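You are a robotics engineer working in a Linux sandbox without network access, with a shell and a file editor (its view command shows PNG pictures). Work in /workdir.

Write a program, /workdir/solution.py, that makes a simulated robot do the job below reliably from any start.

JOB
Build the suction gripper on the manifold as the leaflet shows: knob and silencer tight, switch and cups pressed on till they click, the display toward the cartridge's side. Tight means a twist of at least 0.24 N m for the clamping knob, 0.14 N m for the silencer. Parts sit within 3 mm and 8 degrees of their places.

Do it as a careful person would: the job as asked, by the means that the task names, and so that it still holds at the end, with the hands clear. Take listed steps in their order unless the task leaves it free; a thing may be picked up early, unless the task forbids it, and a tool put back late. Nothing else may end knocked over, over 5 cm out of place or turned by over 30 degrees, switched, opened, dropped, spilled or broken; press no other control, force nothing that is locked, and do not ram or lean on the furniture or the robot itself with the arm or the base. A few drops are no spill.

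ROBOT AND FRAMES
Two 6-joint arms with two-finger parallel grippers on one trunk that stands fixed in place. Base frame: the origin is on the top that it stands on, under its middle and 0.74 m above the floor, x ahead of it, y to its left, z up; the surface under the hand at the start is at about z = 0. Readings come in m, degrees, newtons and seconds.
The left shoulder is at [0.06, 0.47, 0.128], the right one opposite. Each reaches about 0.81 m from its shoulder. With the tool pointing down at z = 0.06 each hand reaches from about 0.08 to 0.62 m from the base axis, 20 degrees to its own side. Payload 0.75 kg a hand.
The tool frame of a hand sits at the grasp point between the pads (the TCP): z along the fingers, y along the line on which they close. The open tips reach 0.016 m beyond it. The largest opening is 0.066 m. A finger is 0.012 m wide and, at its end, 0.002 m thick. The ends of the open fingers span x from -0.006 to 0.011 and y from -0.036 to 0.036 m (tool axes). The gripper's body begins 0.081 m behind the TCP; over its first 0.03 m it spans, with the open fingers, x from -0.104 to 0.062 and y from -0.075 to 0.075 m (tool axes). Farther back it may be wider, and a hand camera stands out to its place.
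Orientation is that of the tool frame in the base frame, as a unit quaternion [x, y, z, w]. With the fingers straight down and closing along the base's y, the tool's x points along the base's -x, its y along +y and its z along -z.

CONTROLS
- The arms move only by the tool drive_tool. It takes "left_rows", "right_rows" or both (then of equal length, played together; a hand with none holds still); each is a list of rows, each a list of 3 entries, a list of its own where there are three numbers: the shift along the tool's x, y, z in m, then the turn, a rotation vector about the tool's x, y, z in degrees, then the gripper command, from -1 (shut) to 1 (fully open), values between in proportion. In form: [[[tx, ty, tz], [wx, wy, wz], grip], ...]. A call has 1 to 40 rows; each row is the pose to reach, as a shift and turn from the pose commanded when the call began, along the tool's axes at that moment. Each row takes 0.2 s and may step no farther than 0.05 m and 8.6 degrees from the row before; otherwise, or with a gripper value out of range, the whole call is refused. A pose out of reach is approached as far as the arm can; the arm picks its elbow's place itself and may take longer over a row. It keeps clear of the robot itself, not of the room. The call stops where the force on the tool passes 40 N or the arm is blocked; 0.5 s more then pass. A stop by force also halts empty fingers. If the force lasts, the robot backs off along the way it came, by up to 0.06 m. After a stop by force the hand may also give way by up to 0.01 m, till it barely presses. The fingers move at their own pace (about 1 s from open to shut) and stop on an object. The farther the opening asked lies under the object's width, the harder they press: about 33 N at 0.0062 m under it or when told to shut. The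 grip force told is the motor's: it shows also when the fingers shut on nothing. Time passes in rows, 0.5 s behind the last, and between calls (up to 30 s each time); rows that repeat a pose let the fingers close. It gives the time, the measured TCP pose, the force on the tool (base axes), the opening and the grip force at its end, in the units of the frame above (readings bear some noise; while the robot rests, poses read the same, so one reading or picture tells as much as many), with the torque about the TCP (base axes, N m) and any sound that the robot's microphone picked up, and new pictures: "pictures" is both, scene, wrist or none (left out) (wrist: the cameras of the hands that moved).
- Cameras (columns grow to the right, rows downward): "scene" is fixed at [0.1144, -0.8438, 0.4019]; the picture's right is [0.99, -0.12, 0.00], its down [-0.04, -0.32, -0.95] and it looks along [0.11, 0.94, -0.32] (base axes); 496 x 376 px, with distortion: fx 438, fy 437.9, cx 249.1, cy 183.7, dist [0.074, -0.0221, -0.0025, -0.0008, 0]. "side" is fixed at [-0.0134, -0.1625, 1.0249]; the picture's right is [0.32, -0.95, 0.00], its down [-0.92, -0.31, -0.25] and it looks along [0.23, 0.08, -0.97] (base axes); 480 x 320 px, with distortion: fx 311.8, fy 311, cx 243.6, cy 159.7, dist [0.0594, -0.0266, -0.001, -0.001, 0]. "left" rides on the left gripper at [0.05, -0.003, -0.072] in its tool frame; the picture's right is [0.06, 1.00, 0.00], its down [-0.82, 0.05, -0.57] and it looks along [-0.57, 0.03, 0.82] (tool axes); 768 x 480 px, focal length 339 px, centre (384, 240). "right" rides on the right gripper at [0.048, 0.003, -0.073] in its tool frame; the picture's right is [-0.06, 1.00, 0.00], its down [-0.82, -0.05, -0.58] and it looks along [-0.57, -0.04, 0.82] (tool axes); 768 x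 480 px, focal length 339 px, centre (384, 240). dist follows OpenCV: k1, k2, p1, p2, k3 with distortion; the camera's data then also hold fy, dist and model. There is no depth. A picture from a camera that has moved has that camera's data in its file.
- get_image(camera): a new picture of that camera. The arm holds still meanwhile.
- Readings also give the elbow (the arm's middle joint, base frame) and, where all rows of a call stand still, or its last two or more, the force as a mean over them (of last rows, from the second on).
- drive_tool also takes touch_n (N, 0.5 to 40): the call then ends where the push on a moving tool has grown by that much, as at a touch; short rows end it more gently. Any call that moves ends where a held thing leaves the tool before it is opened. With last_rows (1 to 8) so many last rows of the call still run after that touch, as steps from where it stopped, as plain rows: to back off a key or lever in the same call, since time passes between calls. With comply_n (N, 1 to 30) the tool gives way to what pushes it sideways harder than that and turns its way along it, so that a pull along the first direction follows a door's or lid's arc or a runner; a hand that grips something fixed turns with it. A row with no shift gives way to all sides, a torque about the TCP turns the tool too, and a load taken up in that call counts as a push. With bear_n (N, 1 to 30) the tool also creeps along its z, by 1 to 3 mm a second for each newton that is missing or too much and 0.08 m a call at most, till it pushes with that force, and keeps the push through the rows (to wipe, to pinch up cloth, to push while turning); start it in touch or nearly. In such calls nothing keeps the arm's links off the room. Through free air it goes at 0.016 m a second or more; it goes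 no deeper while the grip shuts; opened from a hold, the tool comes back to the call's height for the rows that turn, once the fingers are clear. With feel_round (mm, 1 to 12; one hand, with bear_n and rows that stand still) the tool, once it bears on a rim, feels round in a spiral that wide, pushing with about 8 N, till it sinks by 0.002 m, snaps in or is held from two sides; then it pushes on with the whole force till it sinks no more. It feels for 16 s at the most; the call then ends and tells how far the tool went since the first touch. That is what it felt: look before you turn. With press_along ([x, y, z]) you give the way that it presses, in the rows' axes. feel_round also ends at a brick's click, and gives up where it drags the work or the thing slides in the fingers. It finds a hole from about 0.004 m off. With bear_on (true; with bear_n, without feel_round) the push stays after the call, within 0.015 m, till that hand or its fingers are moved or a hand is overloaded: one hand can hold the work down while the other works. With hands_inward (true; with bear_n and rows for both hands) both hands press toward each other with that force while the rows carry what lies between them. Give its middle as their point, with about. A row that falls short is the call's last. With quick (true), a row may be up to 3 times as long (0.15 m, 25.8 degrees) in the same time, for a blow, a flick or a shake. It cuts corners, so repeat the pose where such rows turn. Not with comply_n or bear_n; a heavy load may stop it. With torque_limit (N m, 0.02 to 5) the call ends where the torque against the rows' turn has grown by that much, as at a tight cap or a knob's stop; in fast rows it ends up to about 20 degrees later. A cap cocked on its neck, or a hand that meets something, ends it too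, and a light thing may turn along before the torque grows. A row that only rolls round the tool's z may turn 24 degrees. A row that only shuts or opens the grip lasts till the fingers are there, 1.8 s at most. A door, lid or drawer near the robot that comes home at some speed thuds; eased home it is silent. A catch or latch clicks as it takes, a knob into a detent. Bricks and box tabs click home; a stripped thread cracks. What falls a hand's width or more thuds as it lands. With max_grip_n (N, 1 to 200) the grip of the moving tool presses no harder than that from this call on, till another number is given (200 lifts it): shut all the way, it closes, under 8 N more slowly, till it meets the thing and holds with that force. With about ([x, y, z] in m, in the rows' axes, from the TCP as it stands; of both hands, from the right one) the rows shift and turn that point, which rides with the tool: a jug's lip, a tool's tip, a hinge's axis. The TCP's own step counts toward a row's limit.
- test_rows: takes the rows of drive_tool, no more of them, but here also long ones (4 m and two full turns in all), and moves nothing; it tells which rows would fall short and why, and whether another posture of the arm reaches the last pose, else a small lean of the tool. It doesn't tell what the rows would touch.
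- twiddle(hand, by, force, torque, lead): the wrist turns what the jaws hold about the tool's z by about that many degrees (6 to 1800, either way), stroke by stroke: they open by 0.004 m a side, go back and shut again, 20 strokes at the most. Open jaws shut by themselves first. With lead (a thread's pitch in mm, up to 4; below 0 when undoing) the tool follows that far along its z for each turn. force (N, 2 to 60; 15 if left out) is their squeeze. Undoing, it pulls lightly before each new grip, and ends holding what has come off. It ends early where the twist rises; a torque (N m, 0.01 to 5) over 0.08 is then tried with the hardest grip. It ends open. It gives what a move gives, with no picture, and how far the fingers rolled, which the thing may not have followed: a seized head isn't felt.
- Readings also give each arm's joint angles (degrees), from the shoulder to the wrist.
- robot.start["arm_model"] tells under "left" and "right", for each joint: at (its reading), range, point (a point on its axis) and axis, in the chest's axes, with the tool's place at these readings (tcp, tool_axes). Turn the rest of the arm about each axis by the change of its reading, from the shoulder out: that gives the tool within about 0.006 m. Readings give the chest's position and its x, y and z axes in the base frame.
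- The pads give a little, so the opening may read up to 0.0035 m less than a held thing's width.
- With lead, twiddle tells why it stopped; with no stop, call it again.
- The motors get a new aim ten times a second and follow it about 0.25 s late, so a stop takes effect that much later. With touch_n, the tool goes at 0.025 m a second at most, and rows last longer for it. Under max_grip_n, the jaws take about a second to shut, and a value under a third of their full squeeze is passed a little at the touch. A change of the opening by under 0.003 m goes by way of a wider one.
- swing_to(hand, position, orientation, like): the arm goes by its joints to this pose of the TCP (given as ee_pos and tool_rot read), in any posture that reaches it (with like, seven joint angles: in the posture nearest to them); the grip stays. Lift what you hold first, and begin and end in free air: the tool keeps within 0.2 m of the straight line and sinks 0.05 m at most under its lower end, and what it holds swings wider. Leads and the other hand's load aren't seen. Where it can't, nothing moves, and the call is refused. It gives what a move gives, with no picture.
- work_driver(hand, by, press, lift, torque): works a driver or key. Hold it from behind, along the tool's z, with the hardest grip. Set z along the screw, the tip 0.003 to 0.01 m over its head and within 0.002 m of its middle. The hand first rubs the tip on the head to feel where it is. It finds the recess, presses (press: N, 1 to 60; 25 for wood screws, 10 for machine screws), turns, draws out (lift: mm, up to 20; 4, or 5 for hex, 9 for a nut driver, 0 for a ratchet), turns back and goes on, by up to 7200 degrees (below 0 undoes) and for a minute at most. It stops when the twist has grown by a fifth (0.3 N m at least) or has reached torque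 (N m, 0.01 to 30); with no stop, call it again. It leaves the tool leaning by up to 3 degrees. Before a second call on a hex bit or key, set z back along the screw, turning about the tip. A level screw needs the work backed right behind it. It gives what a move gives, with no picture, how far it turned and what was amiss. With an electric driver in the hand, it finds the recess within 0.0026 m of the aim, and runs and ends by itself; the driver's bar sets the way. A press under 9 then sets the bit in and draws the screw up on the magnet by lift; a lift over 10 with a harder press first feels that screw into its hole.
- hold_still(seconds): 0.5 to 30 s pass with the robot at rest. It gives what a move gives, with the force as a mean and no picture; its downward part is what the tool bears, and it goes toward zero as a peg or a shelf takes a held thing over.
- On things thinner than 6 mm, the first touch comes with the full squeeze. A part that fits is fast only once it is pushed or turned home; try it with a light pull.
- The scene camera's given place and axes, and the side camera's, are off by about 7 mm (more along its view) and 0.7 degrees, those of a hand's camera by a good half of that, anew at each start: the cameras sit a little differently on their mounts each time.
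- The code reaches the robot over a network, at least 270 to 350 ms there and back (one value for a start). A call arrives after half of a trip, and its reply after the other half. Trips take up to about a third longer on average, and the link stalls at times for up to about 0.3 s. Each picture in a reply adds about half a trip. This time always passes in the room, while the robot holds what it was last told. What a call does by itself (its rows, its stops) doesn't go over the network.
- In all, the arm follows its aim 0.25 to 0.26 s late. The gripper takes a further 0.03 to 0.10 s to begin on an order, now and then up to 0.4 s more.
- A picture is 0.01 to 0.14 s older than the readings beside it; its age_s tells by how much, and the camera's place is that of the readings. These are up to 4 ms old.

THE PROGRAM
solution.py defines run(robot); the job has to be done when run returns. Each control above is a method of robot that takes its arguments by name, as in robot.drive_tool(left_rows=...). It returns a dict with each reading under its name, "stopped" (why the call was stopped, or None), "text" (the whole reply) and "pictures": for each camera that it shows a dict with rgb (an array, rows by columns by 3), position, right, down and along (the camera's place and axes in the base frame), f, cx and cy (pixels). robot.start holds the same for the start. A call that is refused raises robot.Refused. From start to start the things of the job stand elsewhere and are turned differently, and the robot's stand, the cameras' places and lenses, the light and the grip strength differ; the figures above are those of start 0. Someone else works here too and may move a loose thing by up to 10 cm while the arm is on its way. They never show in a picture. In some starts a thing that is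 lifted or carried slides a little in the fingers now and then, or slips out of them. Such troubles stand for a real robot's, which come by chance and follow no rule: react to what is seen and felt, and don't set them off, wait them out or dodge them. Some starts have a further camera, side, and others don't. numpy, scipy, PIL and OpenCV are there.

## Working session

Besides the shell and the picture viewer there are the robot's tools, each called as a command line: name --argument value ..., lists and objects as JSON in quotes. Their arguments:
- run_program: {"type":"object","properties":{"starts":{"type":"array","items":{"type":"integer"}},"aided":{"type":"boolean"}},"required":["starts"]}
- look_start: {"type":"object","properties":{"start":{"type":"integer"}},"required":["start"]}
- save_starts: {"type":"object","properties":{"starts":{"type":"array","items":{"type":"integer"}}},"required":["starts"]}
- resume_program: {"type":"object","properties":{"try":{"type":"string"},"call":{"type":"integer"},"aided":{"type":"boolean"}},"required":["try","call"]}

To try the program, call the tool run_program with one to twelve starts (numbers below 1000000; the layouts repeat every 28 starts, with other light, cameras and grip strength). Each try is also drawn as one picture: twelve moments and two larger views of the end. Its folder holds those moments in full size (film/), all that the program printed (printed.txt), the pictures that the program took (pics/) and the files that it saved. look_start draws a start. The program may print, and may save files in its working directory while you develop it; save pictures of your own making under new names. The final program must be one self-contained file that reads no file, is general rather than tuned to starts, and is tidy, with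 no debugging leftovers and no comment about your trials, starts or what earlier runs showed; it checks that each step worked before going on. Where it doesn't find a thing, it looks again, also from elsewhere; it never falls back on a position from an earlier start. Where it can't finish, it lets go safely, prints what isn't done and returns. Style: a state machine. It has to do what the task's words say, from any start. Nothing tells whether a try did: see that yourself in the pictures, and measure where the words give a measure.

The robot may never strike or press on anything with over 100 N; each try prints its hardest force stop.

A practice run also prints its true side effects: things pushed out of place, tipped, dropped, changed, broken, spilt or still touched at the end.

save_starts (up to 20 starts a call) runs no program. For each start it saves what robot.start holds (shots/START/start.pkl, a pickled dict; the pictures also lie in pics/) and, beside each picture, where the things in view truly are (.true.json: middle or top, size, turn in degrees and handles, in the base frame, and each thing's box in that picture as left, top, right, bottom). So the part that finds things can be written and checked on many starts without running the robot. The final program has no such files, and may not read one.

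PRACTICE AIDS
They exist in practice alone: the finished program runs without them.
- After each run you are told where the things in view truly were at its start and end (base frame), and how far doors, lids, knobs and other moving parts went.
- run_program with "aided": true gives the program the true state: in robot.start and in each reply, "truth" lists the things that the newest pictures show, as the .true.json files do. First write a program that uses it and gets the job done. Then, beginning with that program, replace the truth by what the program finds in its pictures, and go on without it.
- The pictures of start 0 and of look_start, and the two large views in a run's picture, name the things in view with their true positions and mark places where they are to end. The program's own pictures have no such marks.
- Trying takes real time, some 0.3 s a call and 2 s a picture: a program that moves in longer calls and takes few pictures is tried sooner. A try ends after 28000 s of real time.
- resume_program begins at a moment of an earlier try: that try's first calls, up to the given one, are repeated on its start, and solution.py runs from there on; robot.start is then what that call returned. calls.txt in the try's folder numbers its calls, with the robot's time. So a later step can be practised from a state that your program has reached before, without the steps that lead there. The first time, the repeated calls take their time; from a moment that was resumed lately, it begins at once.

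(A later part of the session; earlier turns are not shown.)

```bash
cd /workdir && wc -l src/* dev/*.py && cat src/p0_head.py src/p1_geom.py src/p2_shapes.py
```

```text
    13 src/p0_head.py
    73 src/p1_geom.py
   167 src/p2_shapes.py
   116 src/p3_kin.py
   244 src/p4_view.py
   116 src/p5_arm.py
    17 dev/a3.py
    30 dev/ba0.py
    11 dev/build.py
    65 dev/common.py
    13 dev/e1.py
    21 dev/e2.py
    45 dev/e3.py
    47 dev/e4.py
    41 dev/ef.py
    49 dev/fing.py
    16 dev/fr.py
    32 dev/harness.py
    37 dev/kin.py
    21 dev/kin2.py
    76 dev/mf.py
   776 dev/sol.py
    75 dev/x_lib.py
  2101 total
"""Builds the suction gripper on its manifold, in the order of the leaflet.

The hand cameras survey the table. Pictures of the manifold and of the fingers calibrate
both arms. A state machine then takes each part through: look, plan, pick, carry, mount,
check. Lengths are in mm, angles in degrees, and poses are 4 x 4 matrices.
"""
import itertools
import re

import cv2
import numpy as np
from scipy.spatial import ConvexHull
from scipy.spatial.transform import Rotation
# ---------------------------------------------------------------- geometry

X_AXIS, Y_AXIS, Z_AXIS = np.eye(3)


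def shift(x=0.0, y=0.0, z=0.0):
    pose = np.eye(4)
    pose[:3, 3] = x, y, z
    return pose


def turn(x=0.0, y=0.0, z=0.0):
    """The rotation by a rotation vector."""
    pose = np.eye(4)
    pose[:3, :3] = cv2.Rodrigues(np.radians([x, y, z]))[0]
    return pose


def from_twist(twist):
    return shift(*twist[:3]) @ turn(*twist[3:])


def to_twist(pose):
    return np.r_[pose[:3, 3], Rotation.from_matrix(pose[:3, :3]).as_rotvec(degrees=True)]


def turned_about(pose, point, rotation):
    """The pose after a rotation, given in base axes, about a point."""
    return shift(*point) @ turn(*rotation) @ shift(*-np.asarray(point)) @ pose


def inverse(pose):
    return np.linalg.inv(pose)


def apply(pose, points):
    return np.asarray(points, float) @ pose[:3, :3].T + pose[:3, 3]


def length(vectors):
    return np.linalg.norm(vectors, axis=-1)


def unit(vectors):
    return vectors / (length(vectors)[..., None] + 1e-12)


def bearing(vector):
    return np.degrees(np.arctan2(vector[..., 1], vector[..., 0]))


def heading(angle):
    angle = np.radians(angle)
    return np.stack([np.cos(angle), np.sin(angle), 0 * angle], -1)


def wrap(angle, period=360.0):
    return (angle + period / 2) % period - period / 2


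def rotation_between(a, b):
    """The shortest rotation vector that takes direction a to direction b."""
    axis = np.cross(a, b)
    return unit(axis) * np.degrees(np.arctan2(length(axis), np.dot(a, b)))


def angle_between(a, b):
    return np.degrees(np.arctan2(length(np.cross(a, b)), np.sum(a * b, -1)))


def tool_pose(point, yaw, pitch=0.0):
    """Fingers down at a point, the camera facing along yaw, the tips swung ahead by pitch."""
    return shift(*point) @ turn(z=yaw) @ turn(y=180 - pitch)
# ---------------------------------------------------------------- shapes

WOOD, GREEN, BLUE, YELLOW, WHITE, DARK, OTHER = range(7)


class Piece:
    """A convex piece of a shape, in one colour."""

    def __init__(self, corners, colour=OTHER):
        self.corners = np.array(corners, float)
        self.colour = colour
        self.planes = np.unique(ConvexHull(self.corners).equations.round(5), axis=0)
        self.middle = (self.corners.min(0) + self.corners.max(0)) / 2
        self.radius = length(self.corners - self.middle).max()

    def distance(self, points):
        return (points @ self.planes[:, :3].T + self.planes[:, 3]).max(-1)

    def hides(self, eye, points, margin):
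        """Which of the points the piece, grown by the margin, hides from the eye."""
        at_eye = self.planes[:, :3] @ eye + self.planes[:, 3] - margin
        rate = (points - eye) @ self.planes[:, :3].T + 1e-9
        cut = -at_eye / rate
        enters = np.where(rate < 0, cut, 0.0).max(1)
        leaves = np.where(rate > 0, cut, 1.0).min(1)
        return np.maximum(enters, 0.0) < np.minimum(leaves, 1.0)


def box(x, y, z, colour=OTHER, pose=np.eye(4)):
    return Piece(apply(pose, list(itertools.product(x, y, z))), colour)


def cone(z0, z1, r0, r1, colour=OTHER, pose=np.eye(4)):
    ring = heading(np.arange(16) * 22.5)
    return Piece(apply(pose, np.r_[ring * r0 + Z_AXIS * z0, ring * r1 + Z_AXIS * z1]), colour)


def line_edges(a, b, step=3.0, sense=0):
    """Edge samples: rows of point, tangent and sense (1: brighter outside, -1: darker, 0: any)."""
    a, b = np.array(a, float), np.array(b, float)
    count = max(1, round(length(b - a) / step))
    share = (np.arange(count)[:, None] + 0.7) / (count + 0.4)
    return np.c_[a + (b - a) * share, np.tile(np.r_[unit(b - a), sense], (count, 1))]


def loop_edges(corners, step=3.0, sense=0):
    pairs = zip(corners, np.roll(corners, -1, 0))
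    return np.concatenate([line_edges(a, b, step, sense) for a, b in pairs])


def rectangle_edges(x, y, z, step=3.0, sense=0):
    corners = [(x[0], y[0], z), (x[1], y[0], z), (x[1], y[1], z), (x[0], y[1], z)]
    return loop_edges(corners, step, sense)


def ring_edges(radius, z, step=2.0, sense=0):
    count = round(2 * np.pi * radius / step)
    angles = np.arange(count) * 360 / count
    return np.c_[heading(angles) * radius + Z_AXIS * z, heading(angles + 90), [sense] * count]


def moved_edges(pose, edges):
    return np.c_[apply(pose, edges[:, :3]), edges[:, 3:6] @ pose[:3, :3].T, edges[:, 6]]


class Shape:
    """Convex pieces, the edges that show in pictures, and turned sections around z."""

    def __init__(self, pieces=(), edges=(), sections=()):
        self.sections = sections
        self.pieces = list(pieces) + [cone(*section) for section in sections]
        self.edges = np.concatenate([np.zeros((0, 7)), *edges])
        self.corners = np.concatenate([piece.corners for piece in self.pieces])
        self.middle = (self.corners.min(0) + self.corners.max(0)) / 2
        self.radius = length(self.corners - self.middle).max()

    def distance(self, points):
        return np.min([piece.distance(points) for piece in self.pieces], 0)

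    def hides(self, eye, points, margin):
        return np.any([piece.hides(eye, points, margin) for piece in self.pieces], 0)

    def edges_from(self, eye):
        """The edges and the outlines of the turned sections that can be seen from the eye."""
        edges = [self.edges]
        for z0, z1, r0, r1, colour in self.sections:
            cosine = (r0 + (r1 - r0) * (eye[2] - z0) / (z1 - z0)) / (length(eye[:2]) + 1e-9)
            if abs(cosine) < 1 and colour != OTHER:
                for sign in (1, -1):
                    out = heading(bearing(eye) + sign * np.degrees(np.arccos(cosine)))
                    edges.append(line_edges(out * r0 + Z_AXIS * z0, out * r1 + Z_AXIS * z1, 2.5))
        edges = np.concatenate(edges)
        return edges[~self.hides(eye, edges[:, :3], -0.15)]


def manifold_shape():
    """Origin on the table under the stud; the cartridge's bore opens toward -x."""
    front = shift(x=-32) @ turn(z=-90) @ turn(x=90)
    pieces = [box((-32, 32), (-70, 70), (20, TOP), DARK), box((-50, 50), (-78, 78), (0, 9)),
              box((-10, 10), (-10, 10), (TOP, TOP + 7.7), pose=turn(z=45)),
              cone(TOP + 7.7, TOP + 19, 4.5, 4.5)]
    edges = [rectangle_edges((-32, 32), (-70, 70), TOP), ring_edges(4.5, TOP + 19, 3),
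             moved_edges(turn(z=45), rectangle_edges((-10.15, 10.15), (-10.15, 10.15),
                                                     TOP + 7.7, sense=-1)),
             moved_edges(shift(y=PORT), ring_edges(5.65, TOP, sense=1)),
             moved_edges(shift(y=-PORT), ring_edges(6.65, TOP, sense=1))]
    for span in ((-66.3, -33.9), (33.9, 66.3)):
        edges.append(moved_edges(front, rectangle_edges(span, (TOP - 16.85, TOP - 7.05), 0, 3, -1)))
    return Shape(pieces, edges)


def cross_shape():
    pieces, edges = [], [rectangle_edges((-15, 15), (-15, 15), 12),
                         rectangle_edges((-10.5, 10.5), (-10.5, 10.5), 12)]
    for quarter in range(4):
        pose = turn(z=90 * quarter)
        pieces += [box((15, 79), (-9, 9), (2, 10), BLUE, pose),
                   box((10.5, 15), (-15, 15), (0, 12), BLUE, pose)]
        arm = [moved_edges(shift(x=HOLE), ring_edges(5.5, 10))]
        for z in (2, 10):
            arm += [line_edges((17, y, z), (76, y, z), 4) for y in (-9, 9)]
            arm.append(line_edges((79, -7, z), (79, 7, z)))
        edges.append(moved_edges(pose, np.concatenate(arm)))
    return Shape(pieces, edges)


def switch_shape():
    """The display faces -x."""
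    x, y, z = (-14, 14), (-12, 12), (11, 43)
    edges = [rectangle_edges(x, y, level, 2.5) for level in z]
    edges += [line_edges((a, b, z[0]), (a, b, z[1]), 2.5) for a in x for b in y]
    return Shape([box(x, y, z, WHITE)], edges, [(0, z[0], 5, 5, OTHER)])


def turned_shape(sections, rims):
    return Shape(edges=[ring_edges(*rim) for rim in rims], sections=sections)


def finger_shape(sign):
    """A finger in the tool frame, for an opening of zero."""
    blade = [(8, 0, 16.2), (8, 1.8, 16.2), (-1.6, 0, 16), (-1.6, 1.8, 16), (19.5, 5.3, -38),
             (19, 26, -38), (-21, 5.3, -38), (-21, 24, -38)]
    root = itertools.product((-30, 26.5), (5.3, 28), (-39, -81))
    return Shape([Piece(np.array(list(corners)) * (1, sign, 1), DARK) for corners in (blade, root)])


TOP, PORT, HOLE, BORE = 58.0, 53.0, 70.0, 39.3
MANIFOLD = manifold_shape()
FINGERS = {sign: finger_shape(sign) for sign in (1, -1)}
SHAPES = {
    "cartridge": turned_shape([(0, 50, 8, 8, YELLOW), (50, 76, 11, 11, DARK)],
                              [(8, 0.5), (11, 50), (11, 76)]),
    "cross": cross_shape(),
    "knob": turned_shape([(0, 2, 15, 15, OTHER), (2, 14, 11, 11, DARK), (14, 28, 18, 18, DARK)],
                         [(18, 14), (18, 28), (5.5, 28)]),
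    "silencer": turned_shape([(0, 10, 6, 6, DARK), (10, 18, 11, 11, DARK),
                              (18, 64, 12, 12, WHITE), (64, 66, 12, 10, WHITE)],
                             [(12, 18), (12, 64), (10, 66)]),
    "switch": switch_shape(),
    "plunger": turned_shape([(0, 12, 5, 5, YELLOW), (12, 15, 8.5, 8.5, YELLOW),
                             (15, 37, 6.5, 6.5, OTHER), (37, 40, 7.5, 7.5, YELLOW),
                             (40, 49, 4, 4, YELLOW)],
                            [(5, 0.5), (8.5, 12), (8.5, 15), (7.5, 37), (7.5, 40), (4, 48.5)]),
    "cup": turned_shape([(0, 10, 7.5, 7.5, GREEN), (10, 13.5, 7.5, 14, GREEN),
                         (13.5, 17.5, 14, 9, GREEN), (17.5, 26, 9, 17, GREEN)],
                        [(7.5, 0), (14, 13.5), (17, 26)]),
}
```

```bash
cd /workdir && cat src/p3_kin.py src/p4_view.py
```

```text
# ---------------------------------------------------------------- arm kinematics

MIRROR = {"left": -1.0, "right": 1.0}
UPPER_ARM, FOREARM, HAND, KINK = 305.9, 300.0, 199.7, 11.23
OPEN, TIP = 66.0, 16.0
JOINT_LOW = np.array([-170, -95, 24, -100, 12, -165])
JOINT_HIGH = np.array([170, 67, 165, 100, 121, 165])


class Kinematics:
    """An arm's chain, and the calibration that leads from its readings to where it truly is.

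    The calibration holds six joint offsets, the give of four joints under gravity, and the
    twist of the camera on its mount.
    """

    EXPECTED = np.r_[np.zeros(6), 0.06, 0.06, 0.5, 0.35, np.zeros(6)]
    SPREAD = np.r_[1, 1, 1, 3, 3, 3, 0.04, 0.08, 0.3, 0.2, 3, 3, 3, 0.25, 0.25, 0.25]

    def __init__(self, side, shoulder):
        self.sign, self.shoulder = MIRROR[side], shoulder
        self.calibration = self.EXPECTED.copy()

    def chain(self, joints):
        """A point on each joint's axis, the axes, and the tool's pose."""
        sign = self.sign
        waist = turn(z=sign * joints[0])
        fore = waist @ turn(y=joints[1] + joints[2])
        rolled = fore @ turn(z=sign * joints[3])
        tool = rolled @ turn(y=joints[4]) @ turn(z=sign * joints[5])
        elbow = self.shoulder + (waist @ turn(y=joints[1] + KINK))[:3, 2] * UPPER_ARM
        wrist = elbow + fore[:3, 2] * FOREARM
        tool[:3, 3] = wrist + tool[:3, 2] * HAND
        axes = [sign * Z_AXIS, waist[:3, 1], waist[:3, 1], sign * fore[:3, 2], rolled[:3, 1],
                sign * tool[:3, 2]]
        return np.array([self.shoulder] * 2 + [elbow] + [wrist] * 3), np.array(axes), tool

    def forward(self, joints):
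        return self.chain(joints)[2]

    def solve(self, poses):
        """Joint angles for one pose or a stack of them; beyond reach the arm is straight."""
        wrist = poses[..., :3, 3] - poses[..., :3, 2] * HAND - self.shoulder
        span = length(wrist)
        cosine = (span ** 2 - UPPER_ARM ** 2 - FOREARM ** 2) / (2 * UPPER_ARM * FOREARM)
        bend = np.arccos(np.clip(cosine, -1, 1))
        upper = np.arccos(wrist[..., 2] / span) - np.arctan2(
            FOREARM * np.sin(bend), UPPER_ARM + FOREARM * np.cos(bend))
        azimuth, slope = bearing(wrist), (upper + bend)[..., None]
        along = heading(azimuth) * np.sin(slope) + Z_AXIS * np.cos(slope)
        across = heading(azimuth + 90)
        local = np.stack([np.cross(across, along), across, along], -2) @ poses[..., :3, :3]
        return np.stack([
            self.sign * azimuth, np.degrees(upper) - KINK, np.degrees(bend) + KINK,
            self.sign * bearing(local[..., 2]),
            np.degrees(np.arccos(np.clip(local[..., 2, 2], -1, 1))),
            self.sign * np.degrees(np.arctan2(local[..., 2, 1], -local[..., 2, 0]))], -1)

    def gravity(self, joints):
        """The torque of the links' weight about each joint, in N m."""
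        points, axes, tool = self.chain(joints)
        shoulder, elbow, wrist = points[1:4]
        links = [(0.79, 0.32 * shoulder + 0.68 * elbow, 2), (0.73, 0.37 * elbow + 0.63 * wrist, 3),
                 (0.72, wrist + tool[:3, 2] * 100 - tool[:3, 0] * 7, 6)]
        torque = np.zeros(6)
        for mass, centre, count in links:
            lever = (centre - points[:count]) * mass * 0.00981
            torque[:count] += lever[:, 0] * axes[:count, 1] - lever[:, 1] * axes[:count, 0]
        return torque

    def error(self, joints):
        """By how much the true joint angles exceed their readings."""
        return self.calibration[:6] + np.r_[0, self.calibration[6:10], 0] * self.gravity(joints)

    def correction(self, joints):
        """What takes a pose read on the hand to the true one."""
        return self.forward(joints + self.error(joints)) @ inverse(self.forward(joints))

    def readings_for(self, pose):
        joints = self.solve(pose)
        return joints - self.error(joints - self.calibration[:6])

    def margin(self, poses):
        """How far the joint nearest to its limit is from it; below zero, out of reach."""
        joints = self.solve(poses) - self.calibration[:6] * (1, 1, 0, 1, 1, 1)
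        return np.minimum(joints - JOINT_LOW, JOINT_HIGH - joints).min(-1)

    def within_reach(self, pose):
        """The pose, its tool leaned outward about the TCP as little as the arm needs."""
        axis = -heading(bearing(pose[:3, 3] - self.shoulder) + 90)
        leans = Rotation.from_rotvec(np.arange(0, 70, 0.25)[:, None] * axis, degrees=True)
        poses = np.tile(pose, (len(leans), 1, 1))
        poses[:, :3, :3] = leans.as_matrix() @ pose[:3, :3]
        joints = self.solve(poses)
        return poses[np.argmax((joints[:, 2] >= JOINT_LOW[2])
                               & (joints[:, 4] - self.calibration[4] <= JOINT_HIGH[4]))]

    def sweep(self, start, end, arc):
        """Poses from start to end, straight or (arc 1) round the shoulder, the roll in range."""
        ends = np.array([start, end])
        offsets = ends[:, :3, 3] - self.shoulder
        azimuths, radii = bearing(offsets), length(offsets[:, :2])
        rolls = self.solve(ends)[:, 5]
        directions = np.array([turn(z=-a)[:3, :3] @ e[:3, 2] for a, e in zip(azimuths, ends)])
        count = int(max(length(offsets[1] - offsets[0]) / 20, abs(rolls[1] - rolls[0]) / 10,
                        angle_between(*directions) / 5)) + 1
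        poses = []
        for share in np.arange(1, count) / count:
            mix = np.array([1 - share, share])
            offset = mix @ offsets
            offset[:2] += arc * (heading(mix @ azimuths)[:2] * (mix @ radii) - offset[:2])
            pose = (shift(*(self.shoulder + offset)) @ turn(z=bearing(offset))
                    @ turn(*rotation_between(-Z_AXIS, mix @ directions)) @ turn(y=180))
            pose = self.within_reach(pose)
            poses.append(pose @ turn(z=self.sign * (mix @ rolls - self.solve(pose)[5])))
        return poses + [end]
# ---------------------------------------------------------------- pictures


class View:
    """A picture from a hand's camera, placed by that arm's calibration."""

    def __init__(self, arm, picture):
        self.arm, self.rgb = arm, np.ascontiguousarray(picture["rgb"])
        self.joints, self.opening, self.time = arm.joints.copy(), arm.opening, arm.time
        self.focal = picture["f"]
        self.centre = np.array([picture["cx"], picture["cy"]]) - 0.5
        axes = np.array([picture[key] for key in ("right", "down", "along")]).T
        self.read_camera = shift(*np.array(picture["position"]) * 1000)
        self.read_camera[:3, :3] = Rotation.from_matrix(axes).as_matrix()
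        if arm.mount is None:
            arm.mount = inverse(arm.read_pose) @ self.read_camera
        self.smooth = cv2.GaussianBlur(self.rgb, (0, 0), 0.6)
        self.place()

    def place(self):
        """Works out the camera's and the fingers' poses from the present calibration."""
        kinematics = self.arm.kinematics
        nominal = kinematics.correction(self.joints) @ self.read_camera
        self.camera = nominal @ from_twist(kinematics.calibration[10:])
        self.eye = self.camera[:3, 3]
        self.tool = nominal @ inverse(self.arm.mount)
        self.fingers = [(shape, self.tool @ shift(y=sign * self.opening / 2))
                        for sign, shape in FINGERS.items()]

    def project(self, points):
        local = (points - self.eye) @ self.camera[:3, :3]
        return local[..., :2] / np.maximum(local[..., 2:], 4.0) * self.focal + self.centre

    def on_level(self, pixels, height):
        """Where the rays through pixels meet a level plane."""
        flat = (np.asarray(pixels, float) - self.centre) / self.focal
        rays = flat @ self.camera[:3, :2].T + self.camera[:3, 2]
        return self.eye + rays * (height - self.eye[2]) / np.minimum(rays[..., 2:], -0.02)

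    def in_frame(self, pixels, border=3):
        size = np.array(self.rgb.shape[1::-1])
        return np.all((pixels >= border) & (pixels < size - 1 - border), -1)

    def sees(self, points, others=(), margin=1.0):
        """Which points are in the picture and hidden neither by a finger nor by other things."""
        seen = self.in_frame(self.project(points))
        for shape, pose in [*self.fingers, *others]:
            back = inverse(pose)
            seen &= ~shape.hides(apply(back, self.eye), apply(back, points), margin)
        return seen

    def sample(self, image, points, interpolation=cv2.INTER_LINEAR, outside=0):
        pixels = self.project(points).astype(np.float32)
        return cv2.remap(image, pixels, None, interpolation, borderValue=outside)

    def find_edges(self, edges, reach):
        """For each model edge the nearest strong step across it: pixel, normal and weight."""
        pixels = self.project(edges[:, :3])
        along = unit(self.project(edges[:, :3] + 0.1 * edges[:, 3:6]) - pixels)
        normals = np.c_[-along[:, 1], along[:, 0]]
        offsets = np.arange(-reach - 1, reach + 1.01, 0.5)
        line = pixels[:, None] + normals[:, None] * offsets[:, None]
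        profile = np.mean([cv2.remap(self.smooth, (line + along[:, None] * side).astype(np.float32),
                                     None, cv2.INTER_LINEAR, borderMode=cv2.BORDER_REPLICATE)
                           for side in (-1.5, -0.5, 0.5, 1.5)], 0)
        step = profile[:, 2:] - profile[:, :-2]
        size = np.where(edges[:, 6:] * step.sum(2) < 0, 0, length(step))
        before, here, after = size[:, :-2], size[:, 1:-1], size[:, 2:]
        nearness = np.exp(-0.5 * (offsets[2:-2] / reach) ** 2)
        score = np.where((here >= after) & (here > before), np.sqrt(here) * nearness, 0)
        best = np.arange(len(edges)), score.argmax(1)
        curve = np.minimum(before[best] - 2 * here[best] + after[best], -1e-6)
        found = offsets[2:-2][best[1]] + np.clip((before[best] - after[best]) / curve / 4, -1, 1)
        weights = np.clip((here[best] - 2.5) / 8, 0, 1) * (score[best] > 0)
        return pixels + normals * found[:, None], normals, weights


class Fit:
    """Fits a shape's pose to the edges in some views.

    The pose may vary along and about the axes of a frame; spread tells by about how much.
    Quality is the share of the visible model edges that were found where they belong.
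    """

    NOISE = 0.8

    def __init__(self, views, shape, pose, frame, spread, others=(), reaches=(6, 4, 3, 2.5)):
        self.pose, self.quality, self.count = pose, 0.0, 0
        self.twist, self.information = np.zeros(6), np.zeros((6, 6))
        self.frame, self.rest = frame, inverse(frame) @ pose
        self.stiffness = np.diag(1 / np.square(spread))
        for reach in reaches:
            matches = [self.match(view, shape, others, reach) for view in views]
            matches = [match for match in matches if match]
            self.count = sum(len(match[1]) for match in matches)
            if self.count < 8:
                self.quality = 0.0
                break
            for _ in range(3):
                self.improve(matches, max(0.7, reach / 3))

    def match(self, view, shape, others, reach):
        local = shape.edges_from(apply(inverse(self.pose), view.eye))
        edges = moved_edges(self.pose, local)
        seen = view.sees(edges[:, :3], others)
        return seen.any() and (view, local[seen, :3], *view.find_edges(edges[seen], reach))

    def improve(self, matches, tolerance):
        rows, misses, weights = [], [], []
        pivot, axes = apply(self.frame, self.twist[:3]), self.frame[:3, :3]
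        for view, local, found, normals, weight in matches:
            points = apply(self.pose, local)
            pixels = view.project(points)
            depth = (points - view.eye) @ view.camera[:3, 2:3]
            slope = np.c_[normals * view.focal, -np.sum(normals * (pixels - view.centre), 1)]
            slope = slope @ view.camera[:3, :3].T / depth
            rows.append(np.c_[slope @ axes, np.radians(np.cross(points - pivot, slope) @ axes)])
            misses.append(np.sum((pixels - found) * normals, 1))
            weights.append(weight)
        rows, misses, weights = map(np.concatenate, (rows, misses, weights))
        self.quality = float(np.mean(weights * (np.abs(misses) < 1)))
        weights = weights / (1 + (misses / tolerance) ** 2) ** 2 / self.NOISE ** 2
        self.information = rows.T @ (rows * weights[:, None])
        self.twist -= np.linalg.solve(self.information + self.stiffness,
                                      rows.T @ (weights * misses) + self.stiffness @ self.twist)
        self.pose = self.frame @ from_twist(self.twist) @ self.rest

    def whitening(self, floor):
        """The matrix that scales a miss of the pose by how well the pictures fix it."""
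        covariance = inverse(self.information + 1e-4 * np.eye(6)) + np.diag(np.square(floor))
        return np.linalg.cholesky(inverse(covariance)).T


def fit_fingers(view):
    """Fits the outline of both fingers, which tells where the camera sits on the hand."""
    lines = [((8, 0.1, 16.2), (-1.6, 0, 16), 1.2), ((-1.6, 0, 16), (-18, 4.5, -29.8), 2.5),
             ((14.95, 16.75, -18.3), (8, 1.85, 16.2), 2.0)]
    edges = []
    for sign, (*ends, step) in itertools.product((1, -1), lines):
        ends = (np.array(ends) + Y_AXIS * view.opening / 2) * (1, sign, 1)
        edges.append(line_edges(*ends[::sign], step, sense=1))
    view.fingers = []
    fit = Fit([view], Shape([box((0, 1), (0, 1), (90, 91))], edges), view.tool, view.tool,
              (4, 4, 4, 0.4, 0.4, 0.4), reaches=(30, 30, 20, 10, 5, 3, 2))
    view.place()
    return fit


def spot_manifold(view):
    """Looks for the manifold's top, dark with two ports and a bright boss; gives a Fit or None."""
    cell, half = 2.0, 44
    origin = np.array([100.0, -400.0, TOP])
    ground = origin + np.dstack([*np.mgrid[:260, :400] * cell, np.zeros((260, 400))])
    grey = np.log(view.sample(view.smooth, ground, outside=(150,) * 3).mean(2, np.float32) + 25)
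    patch = np.dstack([*np.mgrid[-half:half + 1, -half:half + 1] * cell])
    guesses = []
    for yaw in range(-40, 41, 8):
        x, y = np.abs(patch @ turn(z=yaw)[:2, :2]).transpose(2, 0, 1)
        template = np.where((x < 32) & (y < 70), 0.0, 0.6)
        template[np.hypot(x, y - PORT) < 7] = -1.0
        template[x + y < 14] = 1.5
        mask = ((x < 42) & (y < 82)).astype(np.float32)
        template = cv2.GaussianBlur(template.astype(np.float32), (0, 0), 1.5)
        template = (template - template[mask > 0].mean()) * mask
        scores = cv2.matchTemplate(grey, template, cv2.TM_CCORR)
        _, score, _, (column, row) = cv2.minMaxLoc(scores)
        guesses.append((score, shift(*ground[row + half, column + half, :2]) @ turn(z=yaw)))
    fits = [fit_manifold(view, pose, reaches=(14, 10, 6, 4, 3, 2.5))
            for _, pose in sorted(guesses, key=lambda guess: -guess[0])[:3]]
    best = max(fits, key=lambda fit: fit.quality * fit.count)
    return best if best.quality > 0.62 and best.count > 130 else None


def fit_manifold(view, pose, others=(), reaches=(10, 6, 4, 3, 2.5)):
    return Fit([view], MANIFOLD, pose, pose @ shift(z=TOP), (20, 20, 20, 5, 5, 5), others, reaches)


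class Calibration:
    """Finds the manifold's place and both arms' calibrations from all sightings together."""

    def __init__(self, arms):
        self.arms, self.place = arms, None
        self.sightings, self.mounts = [], {}

    @property
    def manifold(self):
        return shift(*self.place[:2]) @ turn(z=self.place[2])

    def add_fingers(self, view, fit):
        seen = inverse(view.camera) @ fit.pose
        self.mounts[view.arm] = seen, fit.whitening((0.2, 0.1, 0.2, 0.1, 0.1, 0.1))

    def add_manifold(self, view, fit):
        if self.place is None:
            self.place = np.r_[fit.pose[:2, 3], bearing(fit.pose[:3, 0])]
        seen = inverse(view.camera) @ fit.pose @ shift(z=TOP)
        whitening = fit.whitening((0.3, 0.3, 0.3, 0.1, 0.1, 0.1))
        self.sightings.append((view.arm, view.joints, view.read_camera, seen, whitening))

    def columns(self, arm):
        first = 3 + 16 * self.arms.index(arm)
        return slice(first, first + 16)

    def equations(self):
        """Yields, for each sighting, its scaled miss and how that changes with the unknowns."""
        def effect(frame, points, axes):
            moves = np.radians(np.cross(axes, frame[:3, 3] - points))
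            return np.c_[moves @ frame[:3, :3], axes @ frame[:3, :3]].T

        def mount_effect(frame, camera):
            slides = np.r_[frame[:3, :3].T @ camera[:3, :3], np.zeros((3, 3))]
            return np.c_[slides, effect(frame, camera[:3, 3], camera[:3, :3].T)]

        for arm, (seen, whitening) in self.mounts.items():
            camera = arm.mount @ from_twist(arm.kinematics.calibration[10:])
            rows = np.zeros((6, 35))
            rows[:, self.columns(arm)][:, 10:] = mount_effect(np.eye(4), camera)
            yield whitening @ to_twist(camera @ seen), whitening @ rows
        for arm, joints, read_camera, seen, whitening in self.sightings:
            kinematics, top = arm.kinematics, self.manifold @ shift(z=TOP)
            camera = (kinematics.correction(joints) @ read_camera
                      @ from_twist(kinematics.calibration[10:]))
            by_joint = effect(top, *kinematics.chain(joints + kinematics.error(joints))[:2])
            rows = np.zeros((6, 35))
            rows[:2, :2], rows[5, 2] = -top[:2, :2].T, -1
            rows[:, self.columns(arm)] = np.c_[
                by_joint, (by_joint * kinematics.gravity(joints))[:, 1:5],
                mount_effect(top, camera)]
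            yield whitening @ to_twist(inverse(top) @ camera @ seen), whitening @ rows

    def solve(self):
        stiffness = np.r_[[1e-6] * 3, np.tile(Kinematics.SPREAD ** -2.0, 2)]
        for tolerance in (1000, 30, 8, 4, 4):
            offsets = [arm.kinematics.calibration - Kinematics.EXPECTED for arm in self.arms]
            normal, slope = np.diag(stiffness), stiffness * np.concatenate([np.zeros(3), *offsets])
            for miss, rows in self.equations():
                weight = 1 / (1 + (length(miss) / tolerance) ** 2)
                normal += weight * rows.T @ rows
                slope += weight * rows.T @ miss
            step = np.linalg.solve(normal, -slope)
            if self.place is not None:
                self.place += step[:3]
            for arm in self.arms:
                arm.kinematics.calibration += step[self.columns(arm)]
```

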